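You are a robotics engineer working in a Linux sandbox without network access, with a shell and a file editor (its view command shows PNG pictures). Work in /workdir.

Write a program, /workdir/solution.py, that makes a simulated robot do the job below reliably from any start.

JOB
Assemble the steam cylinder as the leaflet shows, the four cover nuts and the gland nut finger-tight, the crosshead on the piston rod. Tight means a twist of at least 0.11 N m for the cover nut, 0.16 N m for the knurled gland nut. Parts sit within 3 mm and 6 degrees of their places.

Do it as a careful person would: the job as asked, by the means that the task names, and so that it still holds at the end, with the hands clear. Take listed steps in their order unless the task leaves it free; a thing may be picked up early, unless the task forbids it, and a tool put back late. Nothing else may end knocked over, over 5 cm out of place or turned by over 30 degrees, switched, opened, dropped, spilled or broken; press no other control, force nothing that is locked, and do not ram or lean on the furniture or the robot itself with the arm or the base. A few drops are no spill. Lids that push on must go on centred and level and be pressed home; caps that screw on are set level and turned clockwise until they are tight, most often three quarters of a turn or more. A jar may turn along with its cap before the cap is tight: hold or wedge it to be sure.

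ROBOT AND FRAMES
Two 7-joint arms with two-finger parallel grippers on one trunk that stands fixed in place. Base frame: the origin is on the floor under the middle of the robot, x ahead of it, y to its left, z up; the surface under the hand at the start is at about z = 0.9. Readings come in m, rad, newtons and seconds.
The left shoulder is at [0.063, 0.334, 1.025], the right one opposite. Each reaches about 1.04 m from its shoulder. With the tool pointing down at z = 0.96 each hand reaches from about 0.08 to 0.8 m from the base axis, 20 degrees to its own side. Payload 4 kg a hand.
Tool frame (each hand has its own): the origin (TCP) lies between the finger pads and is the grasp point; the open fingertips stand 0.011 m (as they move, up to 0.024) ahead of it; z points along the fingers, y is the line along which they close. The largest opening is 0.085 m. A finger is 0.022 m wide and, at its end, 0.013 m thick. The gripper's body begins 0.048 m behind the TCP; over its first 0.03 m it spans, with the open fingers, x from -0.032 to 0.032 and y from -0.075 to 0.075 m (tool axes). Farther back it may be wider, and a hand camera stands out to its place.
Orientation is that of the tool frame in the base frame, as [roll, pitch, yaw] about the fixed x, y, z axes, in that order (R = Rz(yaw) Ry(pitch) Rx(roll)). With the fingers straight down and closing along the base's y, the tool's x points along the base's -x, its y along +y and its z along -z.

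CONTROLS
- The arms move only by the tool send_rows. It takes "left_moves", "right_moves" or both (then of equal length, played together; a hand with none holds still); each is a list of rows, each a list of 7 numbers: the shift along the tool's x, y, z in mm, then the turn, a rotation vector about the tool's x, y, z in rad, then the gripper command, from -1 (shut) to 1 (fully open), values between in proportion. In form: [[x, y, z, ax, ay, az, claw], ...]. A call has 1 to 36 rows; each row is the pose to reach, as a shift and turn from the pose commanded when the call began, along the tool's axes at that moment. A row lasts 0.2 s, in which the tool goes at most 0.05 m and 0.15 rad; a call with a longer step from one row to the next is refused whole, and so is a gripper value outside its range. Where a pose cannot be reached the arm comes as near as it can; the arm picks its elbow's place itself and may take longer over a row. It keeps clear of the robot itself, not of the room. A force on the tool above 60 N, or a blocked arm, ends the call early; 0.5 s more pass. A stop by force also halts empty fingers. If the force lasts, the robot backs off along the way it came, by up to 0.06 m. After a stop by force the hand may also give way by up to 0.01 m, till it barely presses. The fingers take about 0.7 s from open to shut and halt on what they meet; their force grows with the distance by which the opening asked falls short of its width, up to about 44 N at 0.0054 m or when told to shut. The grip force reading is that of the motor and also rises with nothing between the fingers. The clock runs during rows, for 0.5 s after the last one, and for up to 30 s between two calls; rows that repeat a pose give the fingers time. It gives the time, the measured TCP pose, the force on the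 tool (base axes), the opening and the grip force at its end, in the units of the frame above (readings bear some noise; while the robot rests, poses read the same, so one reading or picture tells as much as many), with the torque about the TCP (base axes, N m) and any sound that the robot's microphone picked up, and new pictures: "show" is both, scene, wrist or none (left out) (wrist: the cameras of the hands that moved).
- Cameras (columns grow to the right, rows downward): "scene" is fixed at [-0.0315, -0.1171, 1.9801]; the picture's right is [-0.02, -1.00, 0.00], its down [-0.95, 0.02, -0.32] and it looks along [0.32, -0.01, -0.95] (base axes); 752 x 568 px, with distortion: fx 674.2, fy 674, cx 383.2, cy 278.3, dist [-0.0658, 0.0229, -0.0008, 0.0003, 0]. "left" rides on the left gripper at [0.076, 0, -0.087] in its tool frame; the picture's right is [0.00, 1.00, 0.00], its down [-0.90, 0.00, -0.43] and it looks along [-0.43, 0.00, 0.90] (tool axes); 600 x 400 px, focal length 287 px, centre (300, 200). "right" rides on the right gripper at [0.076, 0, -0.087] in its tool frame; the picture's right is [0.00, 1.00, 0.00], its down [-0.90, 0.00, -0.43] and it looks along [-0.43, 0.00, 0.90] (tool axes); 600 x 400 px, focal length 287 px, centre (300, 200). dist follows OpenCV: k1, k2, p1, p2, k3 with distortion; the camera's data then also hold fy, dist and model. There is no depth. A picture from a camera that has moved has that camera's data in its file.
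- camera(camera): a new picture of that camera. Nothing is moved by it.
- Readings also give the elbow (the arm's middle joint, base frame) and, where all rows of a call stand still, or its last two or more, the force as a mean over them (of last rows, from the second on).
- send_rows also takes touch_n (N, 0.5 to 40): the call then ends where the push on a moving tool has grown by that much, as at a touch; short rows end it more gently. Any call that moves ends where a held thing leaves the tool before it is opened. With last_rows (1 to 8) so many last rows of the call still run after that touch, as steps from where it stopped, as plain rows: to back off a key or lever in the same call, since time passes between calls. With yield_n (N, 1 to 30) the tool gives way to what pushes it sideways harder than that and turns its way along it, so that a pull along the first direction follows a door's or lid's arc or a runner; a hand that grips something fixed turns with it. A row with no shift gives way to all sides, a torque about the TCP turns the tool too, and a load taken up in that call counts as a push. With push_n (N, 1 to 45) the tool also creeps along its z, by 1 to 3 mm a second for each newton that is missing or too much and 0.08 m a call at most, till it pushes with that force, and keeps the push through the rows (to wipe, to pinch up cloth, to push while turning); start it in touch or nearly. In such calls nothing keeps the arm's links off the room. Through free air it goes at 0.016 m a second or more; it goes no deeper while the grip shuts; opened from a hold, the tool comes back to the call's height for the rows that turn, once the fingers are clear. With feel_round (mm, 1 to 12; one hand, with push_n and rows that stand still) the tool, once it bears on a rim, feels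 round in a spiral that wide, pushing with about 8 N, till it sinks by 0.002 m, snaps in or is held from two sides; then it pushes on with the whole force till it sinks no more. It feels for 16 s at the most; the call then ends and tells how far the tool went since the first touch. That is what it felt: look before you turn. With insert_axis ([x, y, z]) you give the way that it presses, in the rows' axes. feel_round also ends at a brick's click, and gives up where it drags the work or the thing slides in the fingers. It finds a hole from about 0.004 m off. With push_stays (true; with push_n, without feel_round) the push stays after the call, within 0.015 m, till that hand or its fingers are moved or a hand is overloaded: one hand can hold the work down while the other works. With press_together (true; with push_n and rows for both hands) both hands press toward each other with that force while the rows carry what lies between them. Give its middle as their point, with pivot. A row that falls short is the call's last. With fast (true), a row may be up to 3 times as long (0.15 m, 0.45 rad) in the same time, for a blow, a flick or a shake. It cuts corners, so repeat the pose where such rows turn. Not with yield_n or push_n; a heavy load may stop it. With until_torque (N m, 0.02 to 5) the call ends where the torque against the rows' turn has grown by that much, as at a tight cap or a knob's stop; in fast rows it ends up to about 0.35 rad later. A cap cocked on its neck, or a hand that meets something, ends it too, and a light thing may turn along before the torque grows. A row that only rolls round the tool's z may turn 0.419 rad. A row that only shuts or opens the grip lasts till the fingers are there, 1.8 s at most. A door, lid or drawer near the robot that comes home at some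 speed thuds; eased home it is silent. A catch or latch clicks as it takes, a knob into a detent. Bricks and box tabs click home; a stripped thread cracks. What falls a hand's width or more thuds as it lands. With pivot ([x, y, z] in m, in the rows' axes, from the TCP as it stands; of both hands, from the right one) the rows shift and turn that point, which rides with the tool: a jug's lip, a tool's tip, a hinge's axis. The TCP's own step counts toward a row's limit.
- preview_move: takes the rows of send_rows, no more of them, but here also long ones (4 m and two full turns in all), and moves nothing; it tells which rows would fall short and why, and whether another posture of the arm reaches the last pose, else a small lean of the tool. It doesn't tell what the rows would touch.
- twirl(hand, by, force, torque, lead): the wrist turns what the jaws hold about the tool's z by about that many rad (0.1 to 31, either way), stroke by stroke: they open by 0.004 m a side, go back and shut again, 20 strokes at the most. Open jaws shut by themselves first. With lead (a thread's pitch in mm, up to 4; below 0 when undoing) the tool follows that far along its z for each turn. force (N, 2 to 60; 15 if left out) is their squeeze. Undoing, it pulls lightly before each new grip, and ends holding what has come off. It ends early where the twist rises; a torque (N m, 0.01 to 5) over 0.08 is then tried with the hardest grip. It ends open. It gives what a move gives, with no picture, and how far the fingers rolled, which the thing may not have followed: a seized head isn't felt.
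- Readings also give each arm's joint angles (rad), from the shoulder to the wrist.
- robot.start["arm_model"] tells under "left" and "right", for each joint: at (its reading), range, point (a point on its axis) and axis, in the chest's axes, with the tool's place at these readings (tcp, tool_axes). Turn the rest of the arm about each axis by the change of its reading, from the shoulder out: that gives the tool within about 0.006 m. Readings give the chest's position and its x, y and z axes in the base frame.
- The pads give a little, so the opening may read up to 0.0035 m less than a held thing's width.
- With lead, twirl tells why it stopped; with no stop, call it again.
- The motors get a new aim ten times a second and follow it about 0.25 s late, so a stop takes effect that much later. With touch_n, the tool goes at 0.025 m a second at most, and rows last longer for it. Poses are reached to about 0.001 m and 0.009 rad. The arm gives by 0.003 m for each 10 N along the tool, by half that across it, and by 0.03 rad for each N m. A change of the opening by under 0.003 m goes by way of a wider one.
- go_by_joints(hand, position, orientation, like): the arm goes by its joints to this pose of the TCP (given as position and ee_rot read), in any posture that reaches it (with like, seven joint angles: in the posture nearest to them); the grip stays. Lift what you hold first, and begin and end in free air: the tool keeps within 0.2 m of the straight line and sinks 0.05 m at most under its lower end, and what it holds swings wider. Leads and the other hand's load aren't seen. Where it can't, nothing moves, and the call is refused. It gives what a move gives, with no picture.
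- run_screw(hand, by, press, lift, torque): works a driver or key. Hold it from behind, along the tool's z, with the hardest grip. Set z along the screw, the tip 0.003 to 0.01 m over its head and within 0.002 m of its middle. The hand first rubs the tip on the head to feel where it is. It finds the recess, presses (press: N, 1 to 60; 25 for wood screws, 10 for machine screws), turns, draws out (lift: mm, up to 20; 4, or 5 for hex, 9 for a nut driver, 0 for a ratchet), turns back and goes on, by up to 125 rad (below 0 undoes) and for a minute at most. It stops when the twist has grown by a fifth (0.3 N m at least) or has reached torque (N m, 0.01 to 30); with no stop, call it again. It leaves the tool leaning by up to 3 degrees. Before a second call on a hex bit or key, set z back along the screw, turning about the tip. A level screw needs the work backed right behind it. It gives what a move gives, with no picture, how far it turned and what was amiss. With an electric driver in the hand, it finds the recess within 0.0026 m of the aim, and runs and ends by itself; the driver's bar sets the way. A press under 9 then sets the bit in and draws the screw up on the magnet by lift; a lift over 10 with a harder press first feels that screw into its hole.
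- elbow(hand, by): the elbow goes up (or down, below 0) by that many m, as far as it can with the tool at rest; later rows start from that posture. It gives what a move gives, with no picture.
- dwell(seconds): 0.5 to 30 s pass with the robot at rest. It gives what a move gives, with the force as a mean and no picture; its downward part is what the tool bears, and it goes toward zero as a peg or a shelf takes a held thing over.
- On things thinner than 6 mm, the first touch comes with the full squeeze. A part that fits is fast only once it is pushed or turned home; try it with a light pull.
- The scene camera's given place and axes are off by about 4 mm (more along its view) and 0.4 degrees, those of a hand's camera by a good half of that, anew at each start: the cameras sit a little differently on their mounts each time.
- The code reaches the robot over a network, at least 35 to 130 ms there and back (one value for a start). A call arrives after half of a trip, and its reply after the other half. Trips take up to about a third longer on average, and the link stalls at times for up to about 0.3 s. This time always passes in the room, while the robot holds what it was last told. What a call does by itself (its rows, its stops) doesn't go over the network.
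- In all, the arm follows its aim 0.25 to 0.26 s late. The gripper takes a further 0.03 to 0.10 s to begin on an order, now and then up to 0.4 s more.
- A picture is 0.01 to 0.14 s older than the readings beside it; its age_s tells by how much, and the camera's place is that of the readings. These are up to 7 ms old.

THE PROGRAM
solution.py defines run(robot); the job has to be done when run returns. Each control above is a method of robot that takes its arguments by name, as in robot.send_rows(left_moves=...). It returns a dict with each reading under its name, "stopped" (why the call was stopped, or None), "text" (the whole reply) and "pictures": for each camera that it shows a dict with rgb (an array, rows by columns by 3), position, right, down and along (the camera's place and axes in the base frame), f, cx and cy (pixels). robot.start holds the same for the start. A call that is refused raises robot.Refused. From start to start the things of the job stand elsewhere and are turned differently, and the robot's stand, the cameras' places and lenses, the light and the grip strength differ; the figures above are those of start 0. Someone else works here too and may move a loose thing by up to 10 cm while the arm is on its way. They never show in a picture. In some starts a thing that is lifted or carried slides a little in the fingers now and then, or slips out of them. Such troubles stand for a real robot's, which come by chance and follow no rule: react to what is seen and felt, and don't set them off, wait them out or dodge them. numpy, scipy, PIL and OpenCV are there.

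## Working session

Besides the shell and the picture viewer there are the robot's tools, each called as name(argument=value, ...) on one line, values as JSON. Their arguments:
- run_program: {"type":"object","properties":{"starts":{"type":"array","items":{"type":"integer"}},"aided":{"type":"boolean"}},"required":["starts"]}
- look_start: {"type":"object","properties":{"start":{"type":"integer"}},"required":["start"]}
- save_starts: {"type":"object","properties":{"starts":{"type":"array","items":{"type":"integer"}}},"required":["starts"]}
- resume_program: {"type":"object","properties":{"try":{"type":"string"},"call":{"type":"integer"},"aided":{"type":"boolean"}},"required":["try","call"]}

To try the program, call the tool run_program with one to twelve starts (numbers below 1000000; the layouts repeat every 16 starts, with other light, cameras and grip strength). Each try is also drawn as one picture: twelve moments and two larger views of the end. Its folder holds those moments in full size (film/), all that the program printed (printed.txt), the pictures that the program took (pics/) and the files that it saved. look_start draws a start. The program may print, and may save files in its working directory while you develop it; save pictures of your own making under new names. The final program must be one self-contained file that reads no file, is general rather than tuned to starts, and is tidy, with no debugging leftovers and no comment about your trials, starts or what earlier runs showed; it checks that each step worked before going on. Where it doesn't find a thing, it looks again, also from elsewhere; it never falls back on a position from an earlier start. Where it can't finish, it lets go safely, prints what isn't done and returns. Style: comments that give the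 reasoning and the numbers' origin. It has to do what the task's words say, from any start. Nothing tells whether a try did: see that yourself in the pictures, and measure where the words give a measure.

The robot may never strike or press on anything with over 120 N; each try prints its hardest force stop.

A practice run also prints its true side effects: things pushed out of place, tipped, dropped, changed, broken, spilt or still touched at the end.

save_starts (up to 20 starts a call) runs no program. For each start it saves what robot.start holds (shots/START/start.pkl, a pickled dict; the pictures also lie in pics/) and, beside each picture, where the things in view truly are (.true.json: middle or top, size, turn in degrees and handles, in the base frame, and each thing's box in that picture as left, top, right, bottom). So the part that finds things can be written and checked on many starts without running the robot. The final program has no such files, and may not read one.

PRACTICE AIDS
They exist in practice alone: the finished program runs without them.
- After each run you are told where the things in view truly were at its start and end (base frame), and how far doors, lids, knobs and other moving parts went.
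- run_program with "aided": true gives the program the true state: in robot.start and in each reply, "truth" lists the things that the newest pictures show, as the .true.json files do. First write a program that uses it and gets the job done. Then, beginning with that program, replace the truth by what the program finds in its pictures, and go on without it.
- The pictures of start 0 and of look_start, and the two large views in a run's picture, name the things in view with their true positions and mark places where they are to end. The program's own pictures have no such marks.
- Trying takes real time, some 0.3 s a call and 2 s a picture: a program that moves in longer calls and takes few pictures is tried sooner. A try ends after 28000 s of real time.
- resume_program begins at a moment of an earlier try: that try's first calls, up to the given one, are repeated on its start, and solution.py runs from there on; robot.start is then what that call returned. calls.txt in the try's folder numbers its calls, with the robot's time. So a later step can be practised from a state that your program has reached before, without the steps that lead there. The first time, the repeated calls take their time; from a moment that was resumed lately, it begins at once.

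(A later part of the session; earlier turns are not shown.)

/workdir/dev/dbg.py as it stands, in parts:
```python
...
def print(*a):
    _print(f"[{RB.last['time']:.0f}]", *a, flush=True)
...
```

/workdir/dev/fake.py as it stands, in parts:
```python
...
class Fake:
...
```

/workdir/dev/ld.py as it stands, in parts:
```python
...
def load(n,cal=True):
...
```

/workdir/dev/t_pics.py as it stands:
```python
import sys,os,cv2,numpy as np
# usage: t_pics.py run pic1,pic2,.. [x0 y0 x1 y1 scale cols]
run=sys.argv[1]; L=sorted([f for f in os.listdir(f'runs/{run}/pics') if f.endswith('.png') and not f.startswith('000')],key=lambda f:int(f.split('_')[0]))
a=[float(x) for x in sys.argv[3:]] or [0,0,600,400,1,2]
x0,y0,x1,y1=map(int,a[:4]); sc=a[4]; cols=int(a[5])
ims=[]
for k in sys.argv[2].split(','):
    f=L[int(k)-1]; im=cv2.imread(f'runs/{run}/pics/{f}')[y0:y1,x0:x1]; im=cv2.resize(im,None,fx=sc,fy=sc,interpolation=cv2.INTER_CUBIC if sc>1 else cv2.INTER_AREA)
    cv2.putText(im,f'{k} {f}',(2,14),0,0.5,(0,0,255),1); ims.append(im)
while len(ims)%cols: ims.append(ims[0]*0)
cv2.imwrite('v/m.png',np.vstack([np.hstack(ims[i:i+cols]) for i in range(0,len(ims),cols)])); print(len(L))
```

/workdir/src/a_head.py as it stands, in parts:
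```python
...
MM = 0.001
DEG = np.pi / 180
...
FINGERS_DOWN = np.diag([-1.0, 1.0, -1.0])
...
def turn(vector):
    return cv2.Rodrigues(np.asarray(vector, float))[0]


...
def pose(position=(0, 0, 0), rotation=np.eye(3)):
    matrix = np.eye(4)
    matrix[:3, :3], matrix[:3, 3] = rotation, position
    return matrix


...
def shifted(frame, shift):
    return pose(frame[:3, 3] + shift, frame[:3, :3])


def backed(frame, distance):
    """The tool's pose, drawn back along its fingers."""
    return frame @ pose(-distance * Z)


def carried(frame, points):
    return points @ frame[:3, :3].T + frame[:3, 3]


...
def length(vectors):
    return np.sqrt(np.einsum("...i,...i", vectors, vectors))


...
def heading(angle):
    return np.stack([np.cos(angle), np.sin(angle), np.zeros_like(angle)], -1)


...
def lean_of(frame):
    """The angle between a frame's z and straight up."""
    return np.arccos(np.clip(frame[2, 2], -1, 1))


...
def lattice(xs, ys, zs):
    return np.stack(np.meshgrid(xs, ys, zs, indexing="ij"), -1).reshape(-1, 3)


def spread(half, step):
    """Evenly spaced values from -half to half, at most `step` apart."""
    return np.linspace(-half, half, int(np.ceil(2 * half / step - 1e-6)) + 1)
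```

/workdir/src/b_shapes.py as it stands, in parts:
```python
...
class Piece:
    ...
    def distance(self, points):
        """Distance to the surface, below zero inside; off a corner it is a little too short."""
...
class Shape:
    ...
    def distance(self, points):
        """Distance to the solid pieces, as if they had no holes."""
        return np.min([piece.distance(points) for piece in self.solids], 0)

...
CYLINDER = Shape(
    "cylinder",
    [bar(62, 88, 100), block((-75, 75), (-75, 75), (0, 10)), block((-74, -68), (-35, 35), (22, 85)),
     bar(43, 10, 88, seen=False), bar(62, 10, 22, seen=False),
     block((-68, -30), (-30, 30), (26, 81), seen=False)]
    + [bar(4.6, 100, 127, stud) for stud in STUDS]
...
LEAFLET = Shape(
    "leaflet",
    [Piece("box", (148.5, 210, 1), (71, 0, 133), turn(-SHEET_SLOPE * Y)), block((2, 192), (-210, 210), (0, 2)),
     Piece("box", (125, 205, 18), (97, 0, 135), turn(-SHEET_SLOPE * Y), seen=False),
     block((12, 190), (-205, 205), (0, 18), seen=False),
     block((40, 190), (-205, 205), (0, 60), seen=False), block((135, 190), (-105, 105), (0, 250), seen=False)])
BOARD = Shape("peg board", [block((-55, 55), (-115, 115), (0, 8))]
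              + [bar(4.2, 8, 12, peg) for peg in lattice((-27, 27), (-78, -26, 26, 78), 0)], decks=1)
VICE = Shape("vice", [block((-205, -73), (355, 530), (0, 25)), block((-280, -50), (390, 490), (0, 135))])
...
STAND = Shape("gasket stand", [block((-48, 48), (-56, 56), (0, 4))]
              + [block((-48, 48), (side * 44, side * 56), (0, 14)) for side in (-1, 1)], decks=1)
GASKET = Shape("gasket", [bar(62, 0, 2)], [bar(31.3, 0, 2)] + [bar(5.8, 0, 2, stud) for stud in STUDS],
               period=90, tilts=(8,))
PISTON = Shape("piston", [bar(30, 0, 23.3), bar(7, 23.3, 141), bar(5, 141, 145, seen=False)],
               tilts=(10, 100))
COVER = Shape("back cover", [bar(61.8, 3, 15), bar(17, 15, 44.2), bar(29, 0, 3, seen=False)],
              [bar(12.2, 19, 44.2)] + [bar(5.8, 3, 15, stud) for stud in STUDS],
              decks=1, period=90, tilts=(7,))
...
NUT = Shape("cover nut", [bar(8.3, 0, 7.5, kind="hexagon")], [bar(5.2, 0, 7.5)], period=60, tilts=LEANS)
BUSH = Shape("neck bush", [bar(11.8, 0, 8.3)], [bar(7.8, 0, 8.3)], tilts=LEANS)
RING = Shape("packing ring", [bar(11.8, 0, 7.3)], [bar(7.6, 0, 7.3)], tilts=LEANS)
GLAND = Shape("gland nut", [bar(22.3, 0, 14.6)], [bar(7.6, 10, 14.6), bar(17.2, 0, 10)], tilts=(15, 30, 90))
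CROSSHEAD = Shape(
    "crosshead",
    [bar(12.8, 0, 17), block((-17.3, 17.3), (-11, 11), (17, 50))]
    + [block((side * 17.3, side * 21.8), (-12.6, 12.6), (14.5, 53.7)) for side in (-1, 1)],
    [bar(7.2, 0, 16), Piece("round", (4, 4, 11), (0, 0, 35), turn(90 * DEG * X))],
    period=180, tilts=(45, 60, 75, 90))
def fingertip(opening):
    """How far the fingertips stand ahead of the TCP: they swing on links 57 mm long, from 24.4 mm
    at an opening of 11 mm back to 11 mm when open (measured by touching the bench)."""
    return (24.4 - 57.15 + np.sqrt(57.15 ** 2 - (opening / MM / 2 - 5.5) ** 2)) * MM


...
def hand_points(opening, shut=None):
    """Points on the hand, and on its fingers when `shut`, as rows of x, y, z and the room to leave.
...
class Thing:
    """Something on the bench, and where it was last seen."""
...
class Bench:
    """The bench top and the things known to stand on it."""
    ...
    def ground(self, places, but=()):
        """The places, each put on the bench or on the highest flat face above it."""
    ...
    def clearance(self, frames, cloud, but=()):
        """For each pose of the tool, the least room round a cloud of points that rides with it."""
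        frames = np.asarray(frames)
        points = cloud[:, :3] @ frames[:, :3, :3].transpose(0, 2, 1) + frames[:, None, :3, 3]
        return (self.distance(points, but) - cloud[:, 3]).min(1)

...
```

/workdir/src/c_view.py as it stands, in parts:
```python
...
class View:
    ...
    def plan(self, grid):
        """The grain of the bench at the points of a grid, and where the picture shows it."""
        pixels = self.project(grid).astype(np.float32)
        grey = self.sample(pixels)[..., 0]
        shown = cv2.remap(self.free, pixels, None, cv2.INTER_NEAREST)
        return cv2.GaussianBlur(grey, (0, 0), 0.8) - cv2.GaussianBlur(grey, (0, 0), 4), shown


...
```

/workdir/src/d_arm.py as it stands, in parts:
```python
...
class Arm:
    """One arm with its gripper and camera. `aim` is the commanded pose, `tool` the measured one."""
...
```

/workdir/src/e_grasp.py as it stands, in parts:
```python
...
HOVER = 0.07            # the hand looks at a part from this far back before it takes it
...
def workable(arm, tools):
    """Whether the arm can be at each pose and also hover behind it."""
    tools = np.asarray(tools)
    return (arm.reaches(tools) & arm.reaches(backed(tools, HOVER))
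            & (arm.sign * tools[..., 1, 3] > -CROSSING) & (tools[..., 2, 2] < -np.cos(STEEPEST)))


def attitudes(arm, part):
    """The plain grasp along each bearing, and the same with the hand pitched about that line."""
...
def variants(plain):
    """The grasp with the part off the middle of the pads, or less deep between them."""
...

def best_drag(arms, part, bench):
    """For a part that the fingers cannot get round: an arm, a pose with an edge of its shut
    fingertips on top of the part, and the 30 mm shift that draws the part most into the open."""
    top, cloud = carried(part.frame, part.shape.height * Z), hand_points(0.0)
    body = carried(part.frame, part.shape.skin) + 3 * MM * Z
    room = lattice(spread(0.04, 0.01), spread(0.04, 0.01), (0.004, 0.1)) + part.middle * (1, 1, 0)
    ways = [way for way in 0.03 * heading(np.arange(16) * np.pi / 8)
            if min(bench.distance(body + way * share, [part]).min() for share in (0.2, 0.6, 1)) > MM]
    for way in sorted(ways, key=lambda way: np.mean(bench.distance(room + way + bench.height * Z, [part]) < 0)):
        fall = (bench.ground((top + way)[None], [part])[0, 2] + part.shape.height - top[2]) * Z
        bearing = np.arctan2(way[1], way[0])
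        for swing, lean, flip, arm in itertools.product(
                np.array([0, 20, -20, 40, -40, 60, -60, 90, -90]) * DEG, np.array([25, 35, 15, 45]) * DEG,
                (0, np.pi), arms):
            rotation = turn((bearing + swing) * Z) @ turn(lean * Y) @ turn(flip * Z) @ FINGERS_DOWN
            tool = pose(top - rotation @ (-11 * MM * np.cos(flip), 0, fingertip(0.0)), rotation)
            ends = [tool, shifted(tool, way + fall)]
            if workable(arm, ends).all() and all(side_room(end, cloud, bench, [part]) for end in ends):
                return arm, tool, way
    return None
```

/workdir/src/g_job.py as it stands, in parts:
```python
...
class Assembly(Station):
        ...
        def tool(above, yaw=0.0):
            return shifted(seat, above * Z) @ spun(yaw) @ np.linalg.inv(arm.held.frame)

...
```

```bash
cd /workdir; for s in 0 2 4 6 7 9 11 12 13 15; do echo "== $s"; grep -E "fixtures|survey" runs/020_start$s/log.txt | cut -c1-150;  grep -B2 TROUBLE runs/020_start$s/log.txt | grep -v "stock\|drag\|cannot get\|^--" | cut -c1-190; done
```

```text
== 0
[13] fixtures 0.53 0.53 pics 2
[73] survey [406.   78.7 899.9] -0.03 leaflet[97, -360, 133] 0.53 ['board[-99, -240, 6] 0.46'] cpu 30.94 MB 269
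[166] take ring[17, -80, 10]T45 0.82 left cost 11.19 lean 15.52 cpu 37.91
[174] sight ring[17, -79, 10]T45 0.78 pic 26 moved 0.33 true-est [0.4 0.7 0.7] tilt 45 dyaw 0 z 0.897
[177] TROUBLE the packing ring is not where it was pic 27 call 90 keys 
== 2
[21] fixtures 0.56 0.54 pics 2
[21] fixtures 0.56 0.54 pics 2
[84]    call 43 go_by_joints right {}  F [ 0.  -0.4  0.5] at [ 243.1 -169.8 1096.3]
[87] TROUBLE the leaflet does not look as it should pic 15 call 46 keys 
== 4
[7] fixtures 0.51 0.45 pics 2
[68] survey [405.2 130.3 900. ] -0.03 leaflet[97, -361, 132] 0.45 ['board[-100, -241, 6] 0.46'] cpu 29.54 MB 273
== 6
[13] fixtures 0.58 0.46 pics 4
[77] survey [356.7 130.3 900.1] -0.05 leaflet[95, -360, 132] 0.46 ['board[-101, -240, 6] 0.44'] cpu 31.77 MB 273
== 7
[6] fixtures 0.58 0.51 pics 2
[70] survey [405.6 178.8 899.9] -0.06 leaflet[98, -360, 133] 0.51 ['board[-99, -240, 6] 0.41'] cpu 29.33 MB 269
== 9
[18] fixtures 0.48 0.52 pics 2
[83] survey [456.9 229.3 899.7] 0.00 leaflet[96, -360, 133] 0.52 ['board[-100, -239, 6] 0.40'] cpu 37.86 MB 268
[242] sight bush[-111, -24, 5] 0.57 pic 30 moved 0.37 true-est [-0.5  0.9 -0.3] tilt 0 dyaw 0 z 0.9
[246] grip neck bush 0.47 pic 31 d [-0.6 -0.3  0.1] turn [ 0.  -0.1  0. ] true-est [-0.   0.2  0.4] tilt 0 dyaw 0 z 0.9 w 24.10
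[246] TROUBLE the neck bush has shifted or tipped in the fingers pic 31 call 119 keys 
[384]    SOUND 184 ['heard: thud']
[384]    call 184 send_rows left {} row 15 the held thing left the tool F [-0.3  0.2 -0.7] at [ 373.7  248.6 1127.5]
[384] TROUBLE the left arm was stopped on its way: stopped in row 15 (left hand): the held thing left the tool; the commanded pose is now the measured one pic 42 call 184 keys ['stopped', 't
[661] sight nut[-159, -38, 4] 0.67 pic 57 moved 0.35 true-est [-0.9  1.2  0.2] tilt 0 dyaw -1 z 0.9
[665] grip cover nut 0.32 pic 58 d [-1.3  0.9  0. ] turn [ 0.1 -0.  -0.7] true-est [-0.6  2.6  0.2] tilt 0 dyaw 0 z 0.9 w 16.90
[665] TROUBLE the cover nut has shifted or tipped in the fingers pic 58 call 361 keys 
== 11
[24] fixtures 0.58 0.53 pics 2
[89] survey [356.  229.9 899.8] 0.01 leaflet[96, -360, 133] 0.53 ['board[-100, -240, 7] 0.44'] cpu 30.20 MB 268
[237] set down nut[-160, -430, 4] 1.00
== 12
[11] fixtures 0.52 0.48 pics 2
[70] survey [456.5 178.7 899.7] 0.01 leaflet[97, -360, 133] 0.48 ['board[-99, -239, 6] 0.45'] cpu 30.86 MB 269
[215] take cover[95, 282, 22] 0.72 left cost 0.02 lean 0.02 cpu 43.54
[221] sight cover[95, 283, 22] 0.68 pic 31 moved 1.10 true-est [-0.5  0.9  0.2] tilt 0 dyaw 0 z 0.9
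[224] TROUBLE the back cover is not where it was pic 32 call 117 keys 
== 13
[12] fixtures 0.55 0.51 pics 2
[72] survey [406.4  30.8 899.9] 0.01 leaflet[96, -360, 133] 0.51 ['board[-100, -240, 6] 0.47'] cpu 31.30 MB 268
[162] slide gate 78.00 gap 0.46 F [-2.5 -1.5 -2.1]
== 15
[14] fixtures 0.51 0.52 pics 4
[77] survey [455.6  29.2 900. ] -0.03 leaflet[98, -360, 132] 0.52 ['board[-99, -240, 6] 0.45'] cpu 32.03 MB 270
```

```bash
cd /workdir; cat dev/t_grasp2.py; grep -h "grip " runs/020_*/log.txt | awk '{$1="";print}' | sed 's/pic [0-9]* //; s/tilt//; s/dyaw.*//; s/grip //' | sort | cut -c1-110 | awk 'NR%2==0' | head -70
```

```text
exec(open('/workdir/dev/ld.py').read())
sys.path.insert(0,'dev'); from fake import Fake
ALL={s.name:s for s in(CYLINDER,LEAFLET,BOARD,VICE,STAND,GASKET,PISTON,COVER,NUT,BUSH,RING,GLAND,CROSSHEAD)}
for n in map(int,sys.argv[1:]):
    r=Fake(n); b=Bench(); L,R=Arm(r,'left',b),Arm(r,'right',b)
    b.things=[Thing(ALL[nm],f) for nm,f in pickle.load(open(f'data/{n}/things.pkl','rb'))]; C=b.things[0].frame
    res={}; t=time.time()
    for sh in (None,PISTON,COVER):
        for p in b.things:
            if p.shape is sh: p.frame=shifted(C,{GASKET:.1,COVER:.098,PISTON:.022}[sh]*Z)
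        for p in b.things[7:]:
            rel=((p.frame-C)[:2,3]*1000).round().astype(int)
            if length(rel)<190:
                g=best_grasp([L,R],p,b); res.setdefault(f'{p.shape.name.split()[-1]}{rel.tolist()}',[]).append(round(g.cost) if g else 99)
    print(n,{k:v for k,v in res.items() if max(v)>4},round(time.time()-t),flush=True)
print(len(hand_points(.03,.02)))
 back cover 0.64 d [ 0.3 -0.2 0.3] turn [ 0.5 0.7 -0. ] true-est [-0.5 -0.5 0.6]  1 
 back cover 0.65 d [-0.2 -0.8 0.2] turn [0. 0.1 0.5] true-est [-1.2 0.9 1.4]  0 
 back cover 0.69 d [-0. 0.1 0.1] turn [ 0.1 -0. 0.1] true-est [0.3 1.6 1.5]  0 
 back cover 0.71 d [-0. 0. 0.2] turn [0.2 0.1 0. ] true-est [0.6 1.6 1. ]  1 
 back cover 0.72 d [ 1.4 -1.2 0.1] turn [0.2 0. 0.1] true-est [-0.5 0.9 1.2]  0 
 back cover 0.73 d [-1. 0.4 0. ] turn [0.1 0.1 0.1] true-est [-1.1 -0.4 1.2]  0 
 back cover 0.76 d [1.1 0.2 0.1] turn [ 0.2 -0.1 -0.1] true-est [ 0.2 -0. 1.2]  0 
 cover nut 0.56 d [-1.3 -0.7 -0. ] turn [-0. 0. 0.6] true-est [-0.7 1. 0.2]  0 
 cover nut 0.64 d [-1.9 -0.6 -0. ] turn [ 0. -0.2 0.6] true-est [-1. 1. 0.1]  0 
 cover nut 0.67 d [-0.4 0.5 -0. ] turn [ 0. -0.2 -0.1] true-est [-0.4 -0.9 0.3]  0 
 cover nut 0.69 d [-0.1 -0.2 0. ] turn [-0. -0.8 0.3] true-est [-1.2 1. -0.1]  0 
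 cover nut 0.69 d [-1.7 -0.6 -0. ] turn [-0. 0.3 0.3] true-est [-1.1 1. 0.1]  0 
 cover nut 0.71 d [-0.8 -1. -0. ] turn [ 0. -0.1 -0. ] true-est [0.3 1.4 0.2]  0 
 cover nut 0.75 d [ 0. -0.1 -0. ] turn [-0. -0.3 -0.2] true-est [ 0.3 0.2 -0.5]  1 
 cover nut 0.75 d [ 0.3 -1.1 -0. ] turn [-0. 0.1 0.6] true-est [0.4 1. 0.1]  0 
 cover nut 0.76 d [ 0. -0.1 0. ] turn [-0. -0.3 -0.3] true-est [-0. 0.7 0.5]  0 
 cover nut 0.76 d [-0. -0. -0.2] turn [-0. -0.8 0.7] true-est [0.2 0.5 0.2]  0 
 cover nut 0.76 d [-0.1 -0.9 -0.1] turn [-0. -0.1 -0.6] true-est [0.3 0.7 0.1]  0 
 cover nut 0.76 d [-0.4 -1.1 -0.1] turn [ 0. -0.1 -1. ] true-est [0.4 0.7 0.2]  0 
 cover nut 0.77 d [0. 0. 0.] turn [-0. -1. 0.1] true-est [0. 0.8 0.8]  0 
 cover nut 0.80 d [ 0.7 -0.8 -0. ] turn [0. 0.2 0.1] true-est [-0.1 1.6 0.2]  0 
 cover nut 0.80 d [-0.1 -0.1 -2.5] turn [-0. -0.3 -0.1] true-est [ 0.2 0.3 -0.5]  0 
 crosshead 0.68 d [ 0.9 -0.7 0.1] turn [ 0.3 -0.1 0.2] true-est [0.3 1.2 0.7]  0 
 gasket 0.67 d [-0.5 -1. 0.7] turn [-0.5 0.2 -0.2] true-est [-1. 0.7 0.6]  0 
 gasket 0.70 d [-0.1 -0. -0. ] turn [ 0. -0.2 -0. ] true-est [-0.4 0.2 1. ]  1 
 gasket 0.70 d [-0.1 0.1 0.1] turn [ 0. -0.2 -0.1] true-est [-0.7 1.7 0.3]  0 
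 gasket 0.70 d [-0.5 -0.4 0.4] turn [-0.3 0.4 -0.1] true-est [-0. 0.3 0.4]  0 
 gasket 0.71 d [ 0.1 -0.1 0.2] turn [ 0.2 -0.3 0. ] true-est [-0.1 1. 0.3]  0 
 gasket 0.72 d [-0.1 0.1 0. ] turn [ 0.1 -0.6 0. ] true-est [-0.7 -0.5 0.6]  0 
 gasket 0.73 d [-0.3 -0.6 0.4] turn [0.5 0.1 1.6] true-est [-0. 1.4 0.6]  0 
 gasket 0.74 d [-1.3 -1. 0.2] turn [ 0.1 -0. 2.3] true-est [-0.5 0.8 0.5]  0 
 gasket 0.76 d [-2.4 1. -0.1] turn [ 0. -0.5 1.4] true-est [-0.3 -0.5 0.5]  0 
 gland nut 0.68 d [-0.4 -0. 1. ] turn [ 0. -0.4 0. ] true-est [-0.1 1.4 1. ]  0 
 neck bush 0.47 d [-0.6 -0.3 0.1] turn [ 0. -0.1 0. ] true-est [-0. 0.2 0.4]  0 
 neck bush 0.71 d [-0.2 -0.6 0. ] turn [ 0.1 -0.1 0. ] true-est [0.4 1.3 0.9]  0 
 packing ring 0.65 d [-0.3 -0.1 0.6] turn [ 0.1 -0.2 -0. ] true-est [0.9 1.4 0.4]  0 
 packing ring 0.70 d [ 0.7 -1.2 0.1] turn [-0. -0.2 0. ] true-est [-0.6 0.6 0.2]  0 
 packing ring 0.72 d [-0.3 -0.2 -0.1] turn [ 0. -2.1 0.1] true-est [0.5 1.3 0.3]  0 
 packing ring 0.82 d [ 0.1 -1.1 0.1] turn [ 0. -0.3 -0. ] true-est [0.1 0.9 0. ]  0 
 piston 0.68 d [ 1.9 -0.5 0.4] turn [-0. 1.4 -0.1] true-est [-0.6 0.7 0.2]  1 
 piston 0.72 d [0.8 0.3 0. ] turn [-0. 0.2 0.2] true-est [ 0.7 -0.7 0.2]  0 
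 piston 0.73 d [-1.6 0.6 0. ] turn [-0.2 -0. -0.2] true-est [-0.2 -1. 0.1]  0 
 piston 0.77 d [-1. 0.2 -0.4] turn [-0.1 -0.6 -0.2] true-est [-1.1 -0.5 -0.4]  1 
 piston 0.78 d [-1.7 1.1 0.1] turn [-0.2 -0.6 1.1] true-est [-0. -0.7 0.9]  0 
 piston 0.79 d [ 0.2 -1.1 0.1] turn [-0. -0.2 -1.8] true-est [0.4 0.8 0.2]  0 
 piston 0.80 d [1.8 0.8 0.5] turn [-0.1 1.3 0.4] true-est [1.7 0.5 0.3]  1 
 piston 0.81 d [-0.1 0. 0.2] turn [0.2 0.2 0.2] true-est [0.5 1.2 0.6]  0 
 piston 0.83 d [1.8 0.1 0.5] turn [0. 1.4 0.3] true-est [0.4 0.4 0. ]  1 
```

```bash
cd /workdir; python3 dev/t_pics.py 020_start9 30,31,57,58 220 160 380 300 2 4; cp v/m.png v/a.png; python3 dev/t_pics.py 020_start0 26,27 0 0 600 400 1.0667 2; cp v/m.png v/b.png; python3 dev/t_pics.py 020_start2 9,14 0 0 600 400 1.0667 2; python3 -c "
import cv2,numpy as np
cv2.imwrite('v/m.png',np.vstack([cv2.imread(f'v/{n}.png')[:,:1280] for n in 'abm']))"; grep -A3 "TROUBLE the pack" runs/020_start0/log.txt | cut -c1-400;  grep -A3 "TROUBLE the left" runs/020_start9/log.txt | cut -c1-400; grep -B8 "TROUBLE the left" runs/020_start9/log.txt | cut -c1-200; grep -E "^18[0-5] " runs/020_start9/calls.txt
```

```text
75
47
15
[177] TROUBLE the packing ring is not where it was pic 27 call 90 keys 
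[192]    call 94 go_by_joints left {}  F [-0.4  0.1 -0.3] at [ 409.9   -0.9 1127.3]
[207]    call 101 go_by_joints left {}  F [ 0.4 -1.2 -0.4] at [ 422.5   12.1 1126.2]
[207] stock cover[103, 183, 22] 0.74 nut[-70, -475, 7] 0.77 crosshead[-45, -379, 27] 0.72 nut[-129, -531, 4] 0.78 nut[-125, -41, 4] 0.76 nut[-118, -295, 12] 0.72 nut[-137, 34, 4] 0.72 ring[123, -22, 4] 0.85 bush[-103, -197, 12] 0.83 ring[17, -80, 10]T44 0.78 missing []
[384] TROUBLE the left arm was stopped on its way: stopped in row 15 (left hand): the held thing left the tool; the commanded pose is now the measured one pic 42 call 184 keys ['stopped', 'text', 'time', 'chest position', 'chest axes', 'heard', 'truth', 'pictures']
[401] stock nut[-118, -417, 8] 0.75 ring[-44, -155, 12] 0.70 ring[124, -50, 4] 0.70 nut[-35, -308, 4] 0.69 nut[-35, -233, 9]T31 0.58 nut[-100, -240, 12] 1.00 crosshead[-118, -84, 27] 0.59 bush[-130, 59, 4] 0.75 nut[-118, 15, 4] 0.70 missing []
[401] take nut[-118, 15, 4] 0.70 left cost 1.63 lean 0.00 cpu 70.61
[413] sight nut[-119, 15, 4] 0.64 pic 47 moved 0.51 true-est [-0.2  0.5  0.2] tilt 0 dyaw 0 z 0.9
[366] take nut[-160, 10, 4] 1.00 left cost 0.01 lean 0.00 cpu 65.92
[370] sight nut[-161, 8, 4] 0.67 pic 40 moved 2.66 true-est [-0.9  1.1  0.2] tilt 0 dyaw -0 z 0.9
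[373] sight nut[-161, 8, 4] 0.70 pic 41 moved 0.31 true-est [-0.8  1.1  0.2] tilt 0 dyaw 1 z 0.9
[376]    call 179 send_rows left {'touch_n': 4} row 7 the force on the tool changed by as much as was asked F [-0.3 -0.4  0.4] at [294.8 236.5 923.7]
[378] grip cover nut 0.67 pic 42 d [-2.  -0.6 -0. ] turn [ 0.  -0.2  0.2] true-est [-0.4  1.   0.2] tilt 0 dyaw 0 z 0.9 w 16.80
[380] took True 16.80
[384]    SOUND 184 ['heard: thud']
[384]    call 184 send_rows left {} row 15 the held thing left the tool F [-0.3  0.2 -0.7] at [ 373.7  248.6 1127.5]
[384] TROUBLE the left arm was stopped on its way: stopped in row 15 (left hand): the held thing left the tool; the commanded pose is now the measured one pic 42 call 184 keys ['stopped', 'text', 'tim
180 377.0 s send_rows
181 378.1 s send_rows
182 378.2 s camera
183 380.1 s send_rows
184 383.6 s send_rows
185 384.8 s send_rows
```

View /workdir/v/m.png

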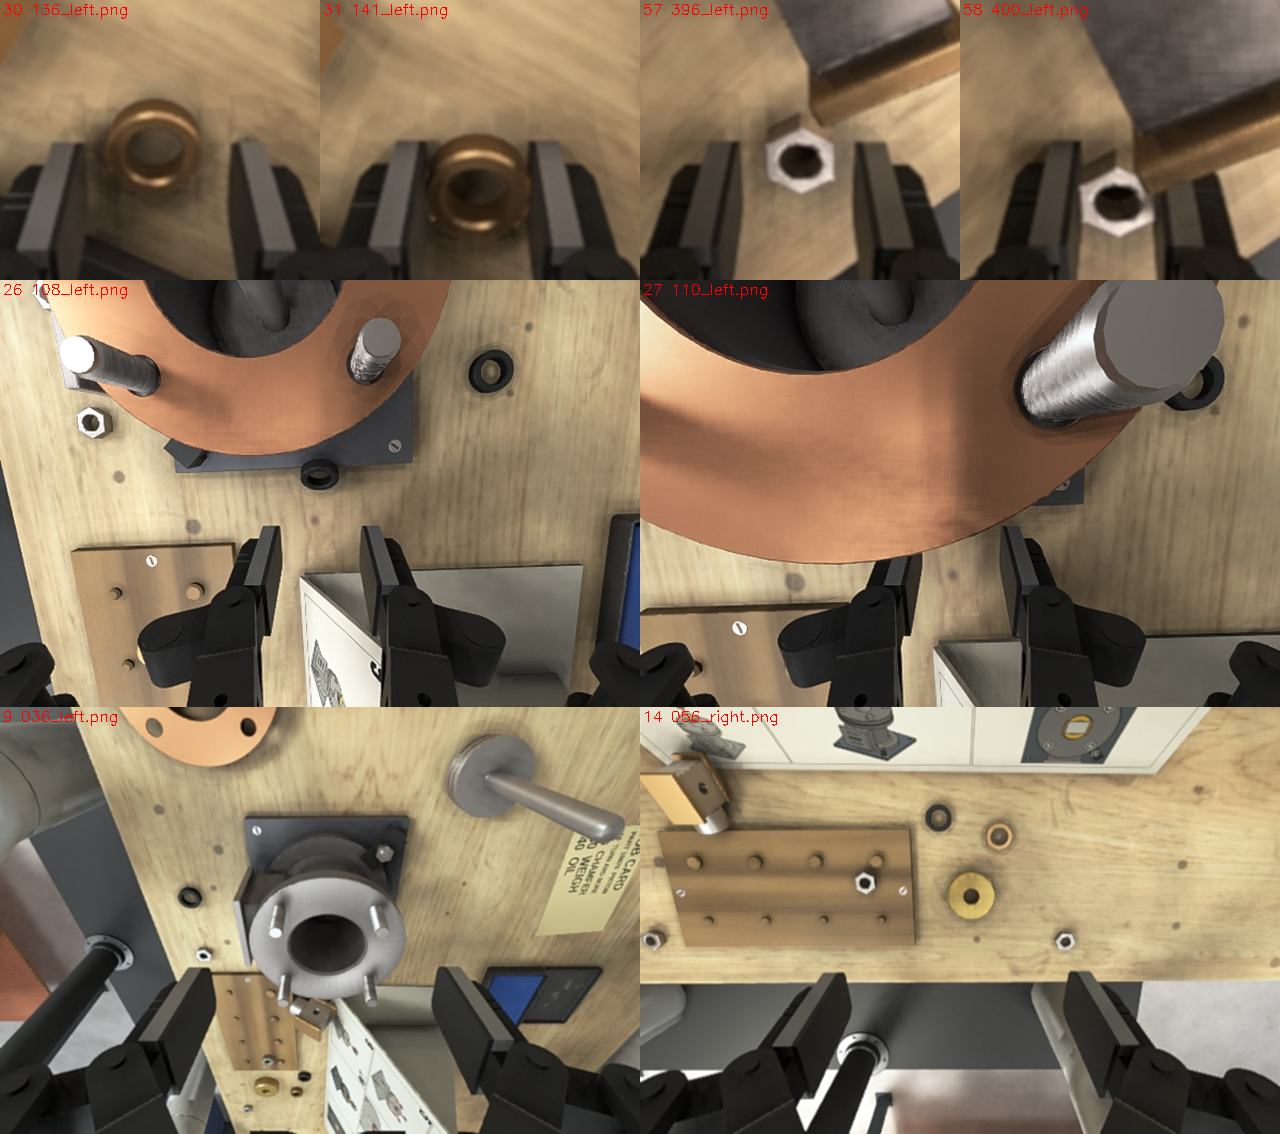

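```bash
cd /workdir; cat dev/fake.py | head -40; grep stock runs/020_start11/log.txt | tail -1 | cut -c1-500; grep stock runs/020_start13/log.txt | tail -1| cut -c1-500;  grep -E "take|drag" runs/020_start11/log.txt runs/020_start13/log.txt | cut -c1-150 | head -12; python3 dev/t_pics.py 020_start11 33,35 100 50 500 350 1.6 2; cp v/m.png v/a.png;  python3 dev/t_pics.py 020_start13 25,26,27,28 100 50 500 350 1.6 2; python3 -c "
import cv2,numpy as np
cv2.imwrite('v/m.png',np.vstack([cv2.imread(f'v/{n}.png')[:,:1280] for n in 'am']))"
```

```text
# kinematic stand-in for quick checks of the planning code
import pickle,json,numpy as np,sys,time
from scipy.spatial.transform import Rotation as Rot
class Fake:
    class Refused(Exception): pass
    def __init__(s,n):
        s.start=pickle.load(open(f'/workdir/shots/{n}/start.pkl','rb')); s.r=dict(s.start)
        s.start['truth']=[t for c in ('scene','left','right') for t in json.load(open(f'/workdir/shots/{n}/pics/000_{c}.true.json'))['things']]
    def send_rows(s,**k):
        for h in ('left','right'):
            if h+'_moves' in k:
                rows=np.array(k[h+'_moves']); R=Rot.from_euler('xyz',s.r[h+'_ee_rot']); prev=np.zeros(7); assert len(rows)<=36
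                for row in rows:
                    a=(Rot.from_rotvec(prev[3:6]).inv()*Rot.from_rotvec(row[3:6])).as_rotvec()
                    assert np.linalg.norm(row[:3]-prev[:3])<=50.01 and (np.linalg.norm(a)<=0.15 or (abs(a[:2]).max()<1e-9 and abs(a[2])<0.419)),(row,prev); prev=row
                s.r[h+'_position']=s.r[h+'_position']+R.apply(row[:3]/1000); s.r[h+'_ee_rot']=(R*Rot.from_rotvec(row[3:6])).as_euler('xyz'); s.r[h+'_gripper_width']=(row[6]+1)*0.0425
                s.r['time']+=0.2*len(rows)+0.5
        return dict(s.r)
    def go_by_joints(s,**k): return dict(s.r)
    def camera(s,camera): return dict(s.r)
if __name__=='__main__':
    import os; os.chdir('/tmp'); g={}; exec(open('/workdir/solution.py').read(),g)
    for n in map(int,sys.argv[1:]): print('--',n); g['run'](Fake(n))
[512] stock cover[59, 229, 22] 0.69 nut[-124, -529, 8] 0.74 crosshead[-105, -408, 27] 0.72 ring[-109, 54, 4] 0.75 nut[-133, -79, 4] 0.74 nut[-127, -359, 10]T51 0.66 nut[-160, -30, 4] 1.00 nut[-160, -430, 4] 1.00 ring[108, 61, 4] 0.78 bush[32, -70, 14] 0.79 missing []
[409] stock cover[114, 310, 22] 0.76 nut[-89, -407, 7] 0.77 crosshead[-95, -477, 27] 0.71 ring[-139, -62, 4] 0.85 ring[-112, 49, 4] 0.85 bush[119, 73, 4] 0.83 nut[35, 67, 14] 0.77 nut[-93, -352, 12] 0.73 nut[-98, -265, 12] 0.72 nut[63, -81, 9]T45 0.71 missing []
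runs/020_start11/log.txt:[89] take gasket[-98, 181, 15] 0.80 left cost 0.02 lean 0.02 cpu 30.25
runs/020_start11/log.txt:[147] take piston[182, 38, 73] 0.65 left cost 0.01 lean 0.06 cpu 31.44
runs/020_start11/log.txt:[181] take nut[78, -119, 4] 0.70 left cost 13.19 lean 15.00 cpu 34.65
runs/020_start11/log.txt:[207] take nut[89, -63, 4] 0.69 left cost 7.14 lean 0.00 cpu 39.40
runs/020_start11/log.txt:[237] drag bush[32, -71, 14] 0.80
runs/020_start11/log.txt:[279] drag bush[32, -70, 14] 0.78
runs/020_start11/log.txt:[323] drag bush[32, -70, 14] 0.78
runs/020_start11/log.txt:[357] drag bush[32, -71, 14] 0.78
runs/020_start11/log.txt:[392] drag bush[32, -71, 14] 0.79
runs/020_start11/log.txt:[436] drag bush[32, -70, 14] 0.78
runs/020_start11/log.txt:[475] drag bush[32, -70, 14] 0.80
runs/020_start11/log.txt:[512] drag bush[32, -70, 14] 0.79
58
53
```

View /workdir/v/m.png

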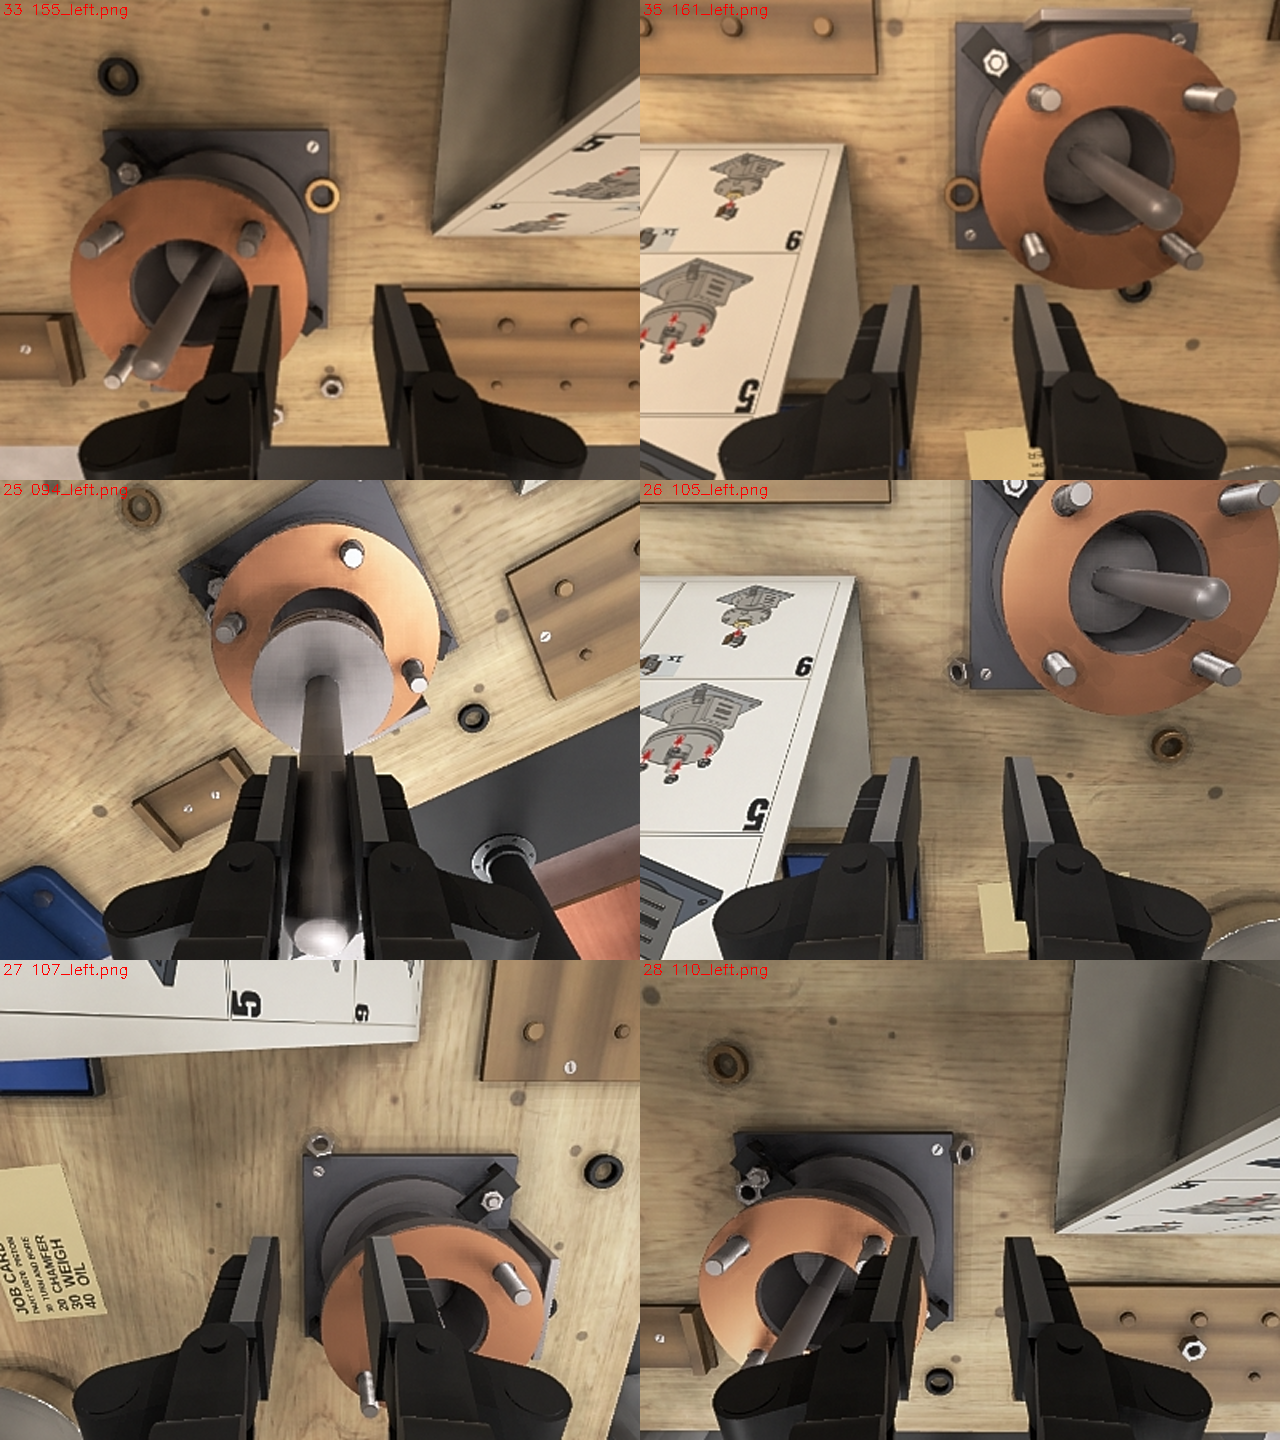

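```bash
cd /workdir; cat > dev/t_why.py <<'E'
exec(open('/workdir/dev/ld.py').read())
sys.path.insert(0,'dev'); from fake import Fake
ALL={s.name:s for s in(CYLINDER,LEAFLET,BOARD,VICE,STAND,GASKET,PISTON,COVER,NUT,BUSH,RING,GLAND,CROSSHEAD)}
np.set_printoptions(precision=0,suppress=True)
def setup(n):
    r=Fake(n); b=Bench(); L,R=Arm(r,'left',b),Arm(r,'right',b)
    b.things=[Thing(ALL[nm],f) for nm,f in pickle.load(open(f'data/{n}/things.pkl','rb'))]
    return b,L,R,b.things[0].frame
if __name__=='__main__':
  for n,at in ((11,(32,-71)),(13,(63,-81)),(13,(35,67))):
    b,L,R,C=setup(n); p=min(b.things[5:],key=lambda p:length((p.middle-C[:3,3])[:2]/MM-at))
    b.things=b.things[:5]+[p]; print('==',n,at,p.shape.name,[t.shape.name for t in b.things[:5]],L.limits)
    res=[]
    for arm in (L,R):
        for g in attitudes(arm,p):
            cloud=hand_points(g.pinch.opening,g.pinch.width)
            best=None
            for v in variants(g):
                pts=carried(v.tool,cloud[:,:3]); d=b.distance(pts,[p])-cloud[:,3]; k=d.argmin()
                if best is None or d[k]>best[0]: best=(d[k],arm.side,round(180-lean_of(g.tool)/DEG),(g.tool[:3,2]*100),(g.tool[:3,0]*100),cloud[k,:3]/MM,(pts[k]-C[:3,3])/MM,round(v.cost))
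            res.append(best)
    res.sort(key=lambda r:-r[0]); print(len(res),sum(r[1]=='right' for r in res))
    for side in('left','right'):
        for r in [r for r in res if r[1]==side][:4]: print('%.1f'%(r[0]/MM),*r[1:])
E
time python3 dev/t_why.py
```

```text
== 11 (32, -71) neck bush ['cylinder', 'leaflet', 'peg board', 'vice', 'gasket'] [3. 2. 3. 3. 3. 2. 3.]
459 202
2.4 left 7 [ -8.  11. -99.] [-58.  81.  13.] [ 32.  -5. -62.] [ 19. -62. 104.] 14
1.8 left 7 [ -5.  12. -99.] [-35.  93.  13.] [ 25.  -5. -48.] [ 23. -61.  90.] 13
0.9 left 15 [-15.  21. -97.] [-56.  78.  26.] [-52. -20. -95.] [  61. -146.  117.] 13
0.8 left 15 [ -9.  24. -97.] [-34.  90.  26.] [-11.  12.  24.] [ 46. -73.  11.] 11
2.4 right 7 [ -8.  11. -99.] [-58.  81.  13.] [ 32.  -5. -62.] [ 19. -62. 104.] 13
1.8 right 7 [ -5.  12. -99.] [-35.  93.  13.] [ 25.  -5. -48.] [ 23. -61.  90.] 12
1.1 right 15 [-20.  16. -97.] [-75.  61.  26.] [-11.  12.  24.] [ 53. -72.  11.] 14
0.9 right 15 [-15.  21. -97.] [-56.  78.  26.] [-52. -20. -95.] [  61. -146.  117.] 13
== 13 (63, -81) cover nut ['cylinder', 'leaflet', 'peg board', 'vice', 'gasket'] [3. 2. 3. 3. 3. 2. 3.]
378 244
0.1 left 12 [ 20.   2. -98.] [-20.  98.  -3.] [ 32. -27. -70.] [ 12. -63.  95.] 17
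-1.3 left 7 [  2.  13. -99.] [-2. 99. 13.] [ 32. -38. -62.] [ 22. -58.  99.] 16
-1.6 left 11 [-14.  14. -98.] [19. 98. 11.] [ 14. -76. -45.] [  1. -61.  88.] 13
-1.7 left 11 [-14.  14. -98.] [19. 98. 11.] [ 14. -76. -45.] [  2. -62.  92.] 15
0.1 right 12 [ 20.   2. -98.] [-20.  98.  -3.] [ 32. -27. -70.] [ 12. -63.  95.] 16
-0.1 right 22 [ 32.  19. -93.] [-41.  91.   4.] [-11. -27.  24.] [  43. -102.    0.] 15
-1.3 right 7 [  2.  13. -99.] [-2. 99. 13.] [ 32. -38. -62.] [ 22. -58.  99.] 16
-1.6 right 11 [-14.  14. -98.] [19. 98. 11.] [ 14. -76. -45.] [  1. -61.  88.] 12
== 13 (35, 67) cover nut ['cylinder', 'leaflet', 'peg board', 'vice', 'gasket'] [3. 2. 3. 3. 3. 2. 3.]
573 258
-3.2 left 45 [ 17. -69. -71.] [ 17. -69.  71.] [-6. 16. 24.] [17. 72.  7.] 19
-3.2 left 45 [ 17. -69. -71.] [-17.  69. -71.] [  6. -16.  24.] [17. 72.  7.] 19
-3.5 left 37 [ 15. -59. -79.] [ 19. -77.  61.] [11. 27. 24.] [ 9. 58. 19.] 18
-3.5 left 37 [ 15. -59. -79.] [-19.  77. -61.] [-11. -27.  24.] [ 9. 58. 19.] 18
-3.9 right 15 [  6. -25. -97.] [-23.  94. -26.] [-11.  27.  18.] [63. 70. 19.] 12
-3.9 right 15 [  6. -25. -97.] [ 23. -94.  26.] [ 11. -27.  18.] [63. 70. 19.] 12
-3.9 right 22 [  9. -37. -92.] [ 22. -90.  38.] [11. 27. 24.] [10. 55. 14.] 13
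-3.9 right 22 [  9. -37. -92.] [-22.  90. -38.] [-11. -27.  24.] [10. 55. 14.] 13
real	0m46.281s
user	0m45.959s
sys	0m0.084s
```

```bash
cd /workdir; python3 - <<'E'
f='src/e_grasp.py'; s=open(f).read()
a=s.index('def best_drag(')
s=s[:a]+'''def room_on_way_in(tools, cloud, bench, but, backs=(0, 0.02, 0.045, HOVER)):
    """For each pose, the least room that the hand has while it comes in along its fingers."""
    room = np.full(len(tools), np.inf)
    for back, first in itertools.product(backs, range(0, len(tools), 50)):
        open_ = first + np.flatnonzero(room[first:first + 50] > 0)
        if len(open_):
            room[open_] = np.minimum(room[open_], bench.clearance(backed(tools[open_], back), cloud, but))
    return room


def best_drag(arms, part, bench):
    """For a part that the fingers cannot get round: an arm, a pose with a corner of its shut
    fingertips in the part's hole, and the 30 mm shift that draws the part most into the open."""
    top, cloud = carried(part.frame, part.shape.height * Z), hand_points(0.0)
    corners, angles = lattice((-11 * MM, 11 * MM), (-13 * MM, 13 * MM), fingertip(0.0)), np.arange(18) * 20 * DEG
    rotations = [turn(heading(side) * lean) @ turn((yaw + 10 * DEG) * Z) @ FINGERS_DOWN
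                 for lean in np.array([20, 32, 44]) * DEG for side in angles for yaw in angles]
    tools = np.array([pose(top - rotation @ corners[(corners @ rotation[2]).argmin()], rotation)
                      for rotation in rotations])
    tools = tools[np.any([workable(arm, tools) for arm in arms], 0)]
    rooms = room_on_way_in(tools, cloud, bench, [part])
    tools, rooms = tools[rooms > MM], rooms[rooms > MM]
    body = carried(part.frame, part.shape.skin) + 3 * MM * Z
    around = lattice(spread(0.04, 0.01), spread(0.04, 0.01), bench.height + np.array([0.004, 0.1]))
    plans = []
    for way in 0.03 * heading(angles) if len(tools) else ():
        if min(bench.distance(body + way * share, [part]).min() for share in (0.2, 0.6, 1)) > MM:
            ends = tools.copy()
            ends[:, :3, 3] = (tools[:, :3, 3] - top * Z + way + part.shape.height * Z
                              + bench.ground((top + way)[None], [part]) * Z)
            room = np.min([rooms, room_on_way_in((tools + ends) / 2, cloud, bench, [part], [3 * MM]),
                           room_on_way_in(ends, cloud, bench, [part])], 0)
            crowded = np.mean(bench.distance(around + (top + way) * (1, 1, 0), [part]) < 0)
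            # Room counts up to 4 mm, and each mm of it as much as 3 % of the ground round the goal.
            plans += [(30 * min(room[number], 4 * MM) + room[number] - crowded, arm, tools[number], way)
                      for arm in arms
                      for number in np.flatnonzero((room > MM) & workable(arm, tools) & workable(arm, ends))]
    return max(plans, key=lambda plan: plan[0])[1:] if plans else None

'''
open(f,'w').write(s)
E
cat > dev/t_drag.py <<'E'
__name__='x'; exec(open('/workdir/dev/t_why.py').read())
for n,at in ((11,(32,-71)),(13,(63,-81)),(13,(35,67)),(0,(17,-80)),(2,(13,-81)),(7,(24,-73)),(6,(-3,-74))):
    b,L,R,C=setup(n); p=min(b.things[5:],key=lambda p:length((p.middle-C[:3,3])[:2]/MM-at))
    for q in b.things:
        if q.shape in(GASKET,PISTON): q.frame=shifted(C,{GASKET:.1,PISTON:.022}[q.shape]*Z)
    t=time.time(); plan=best_drag([L,R],p,b)
    print(n,at,p.shape.name,'%.1fs'%(time.time()-t),end=' ')
    if plan:
        arm,tool,way=plan; print(arm.side,'z',tool[:3,2]*100,'x',tool[:3,0]*100,'way',way/MM,'room %.1f'%(room_on_way_in(tool[None],hand_points(0.),b,[p])[0]/MM))
    else: print(None)
E
python3 dev/t_drag.py
```

```text
11 (32, -71) neck bush 1.4s left z [-68. -12. -72.] x [ -5.  99. -12.] way [  5. -30.   0.] room 3.3
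13 (63, -81) cover nut 1.3s left z [-46. -26. -85.] x [-36.  93.  -9.] way [ 15. -26.   0.] room 4.6
13 (35, 67) cover nut 1.4s left z [-60. -35. -72.] x [-62. -36.  69.] way [ 5. 30.  0.] room 7.0
0 (17, -80) packing ring 1.3s left z [ 24.  65. -72.] x [-88.  45.  12.] way [  5. -30.   0.] room 2.4
2 (13, -81) cover nut 1.5s left z [ 60.  35. -72.] x [-41. -63. -65.] way [-15. -26.   0.] room 3.5
7 (24, -73) neck bush 1.1s left z [ 60.  35. -72.] x [ 60. -79.  12.] way [  5. -30.   0.] room 3.1
6 (-3, -74) cover nut 1.4s left z [ 60.  35. -72.] x [-16. -83. -53.] way [  5. -30.   0.] room 2.3
```

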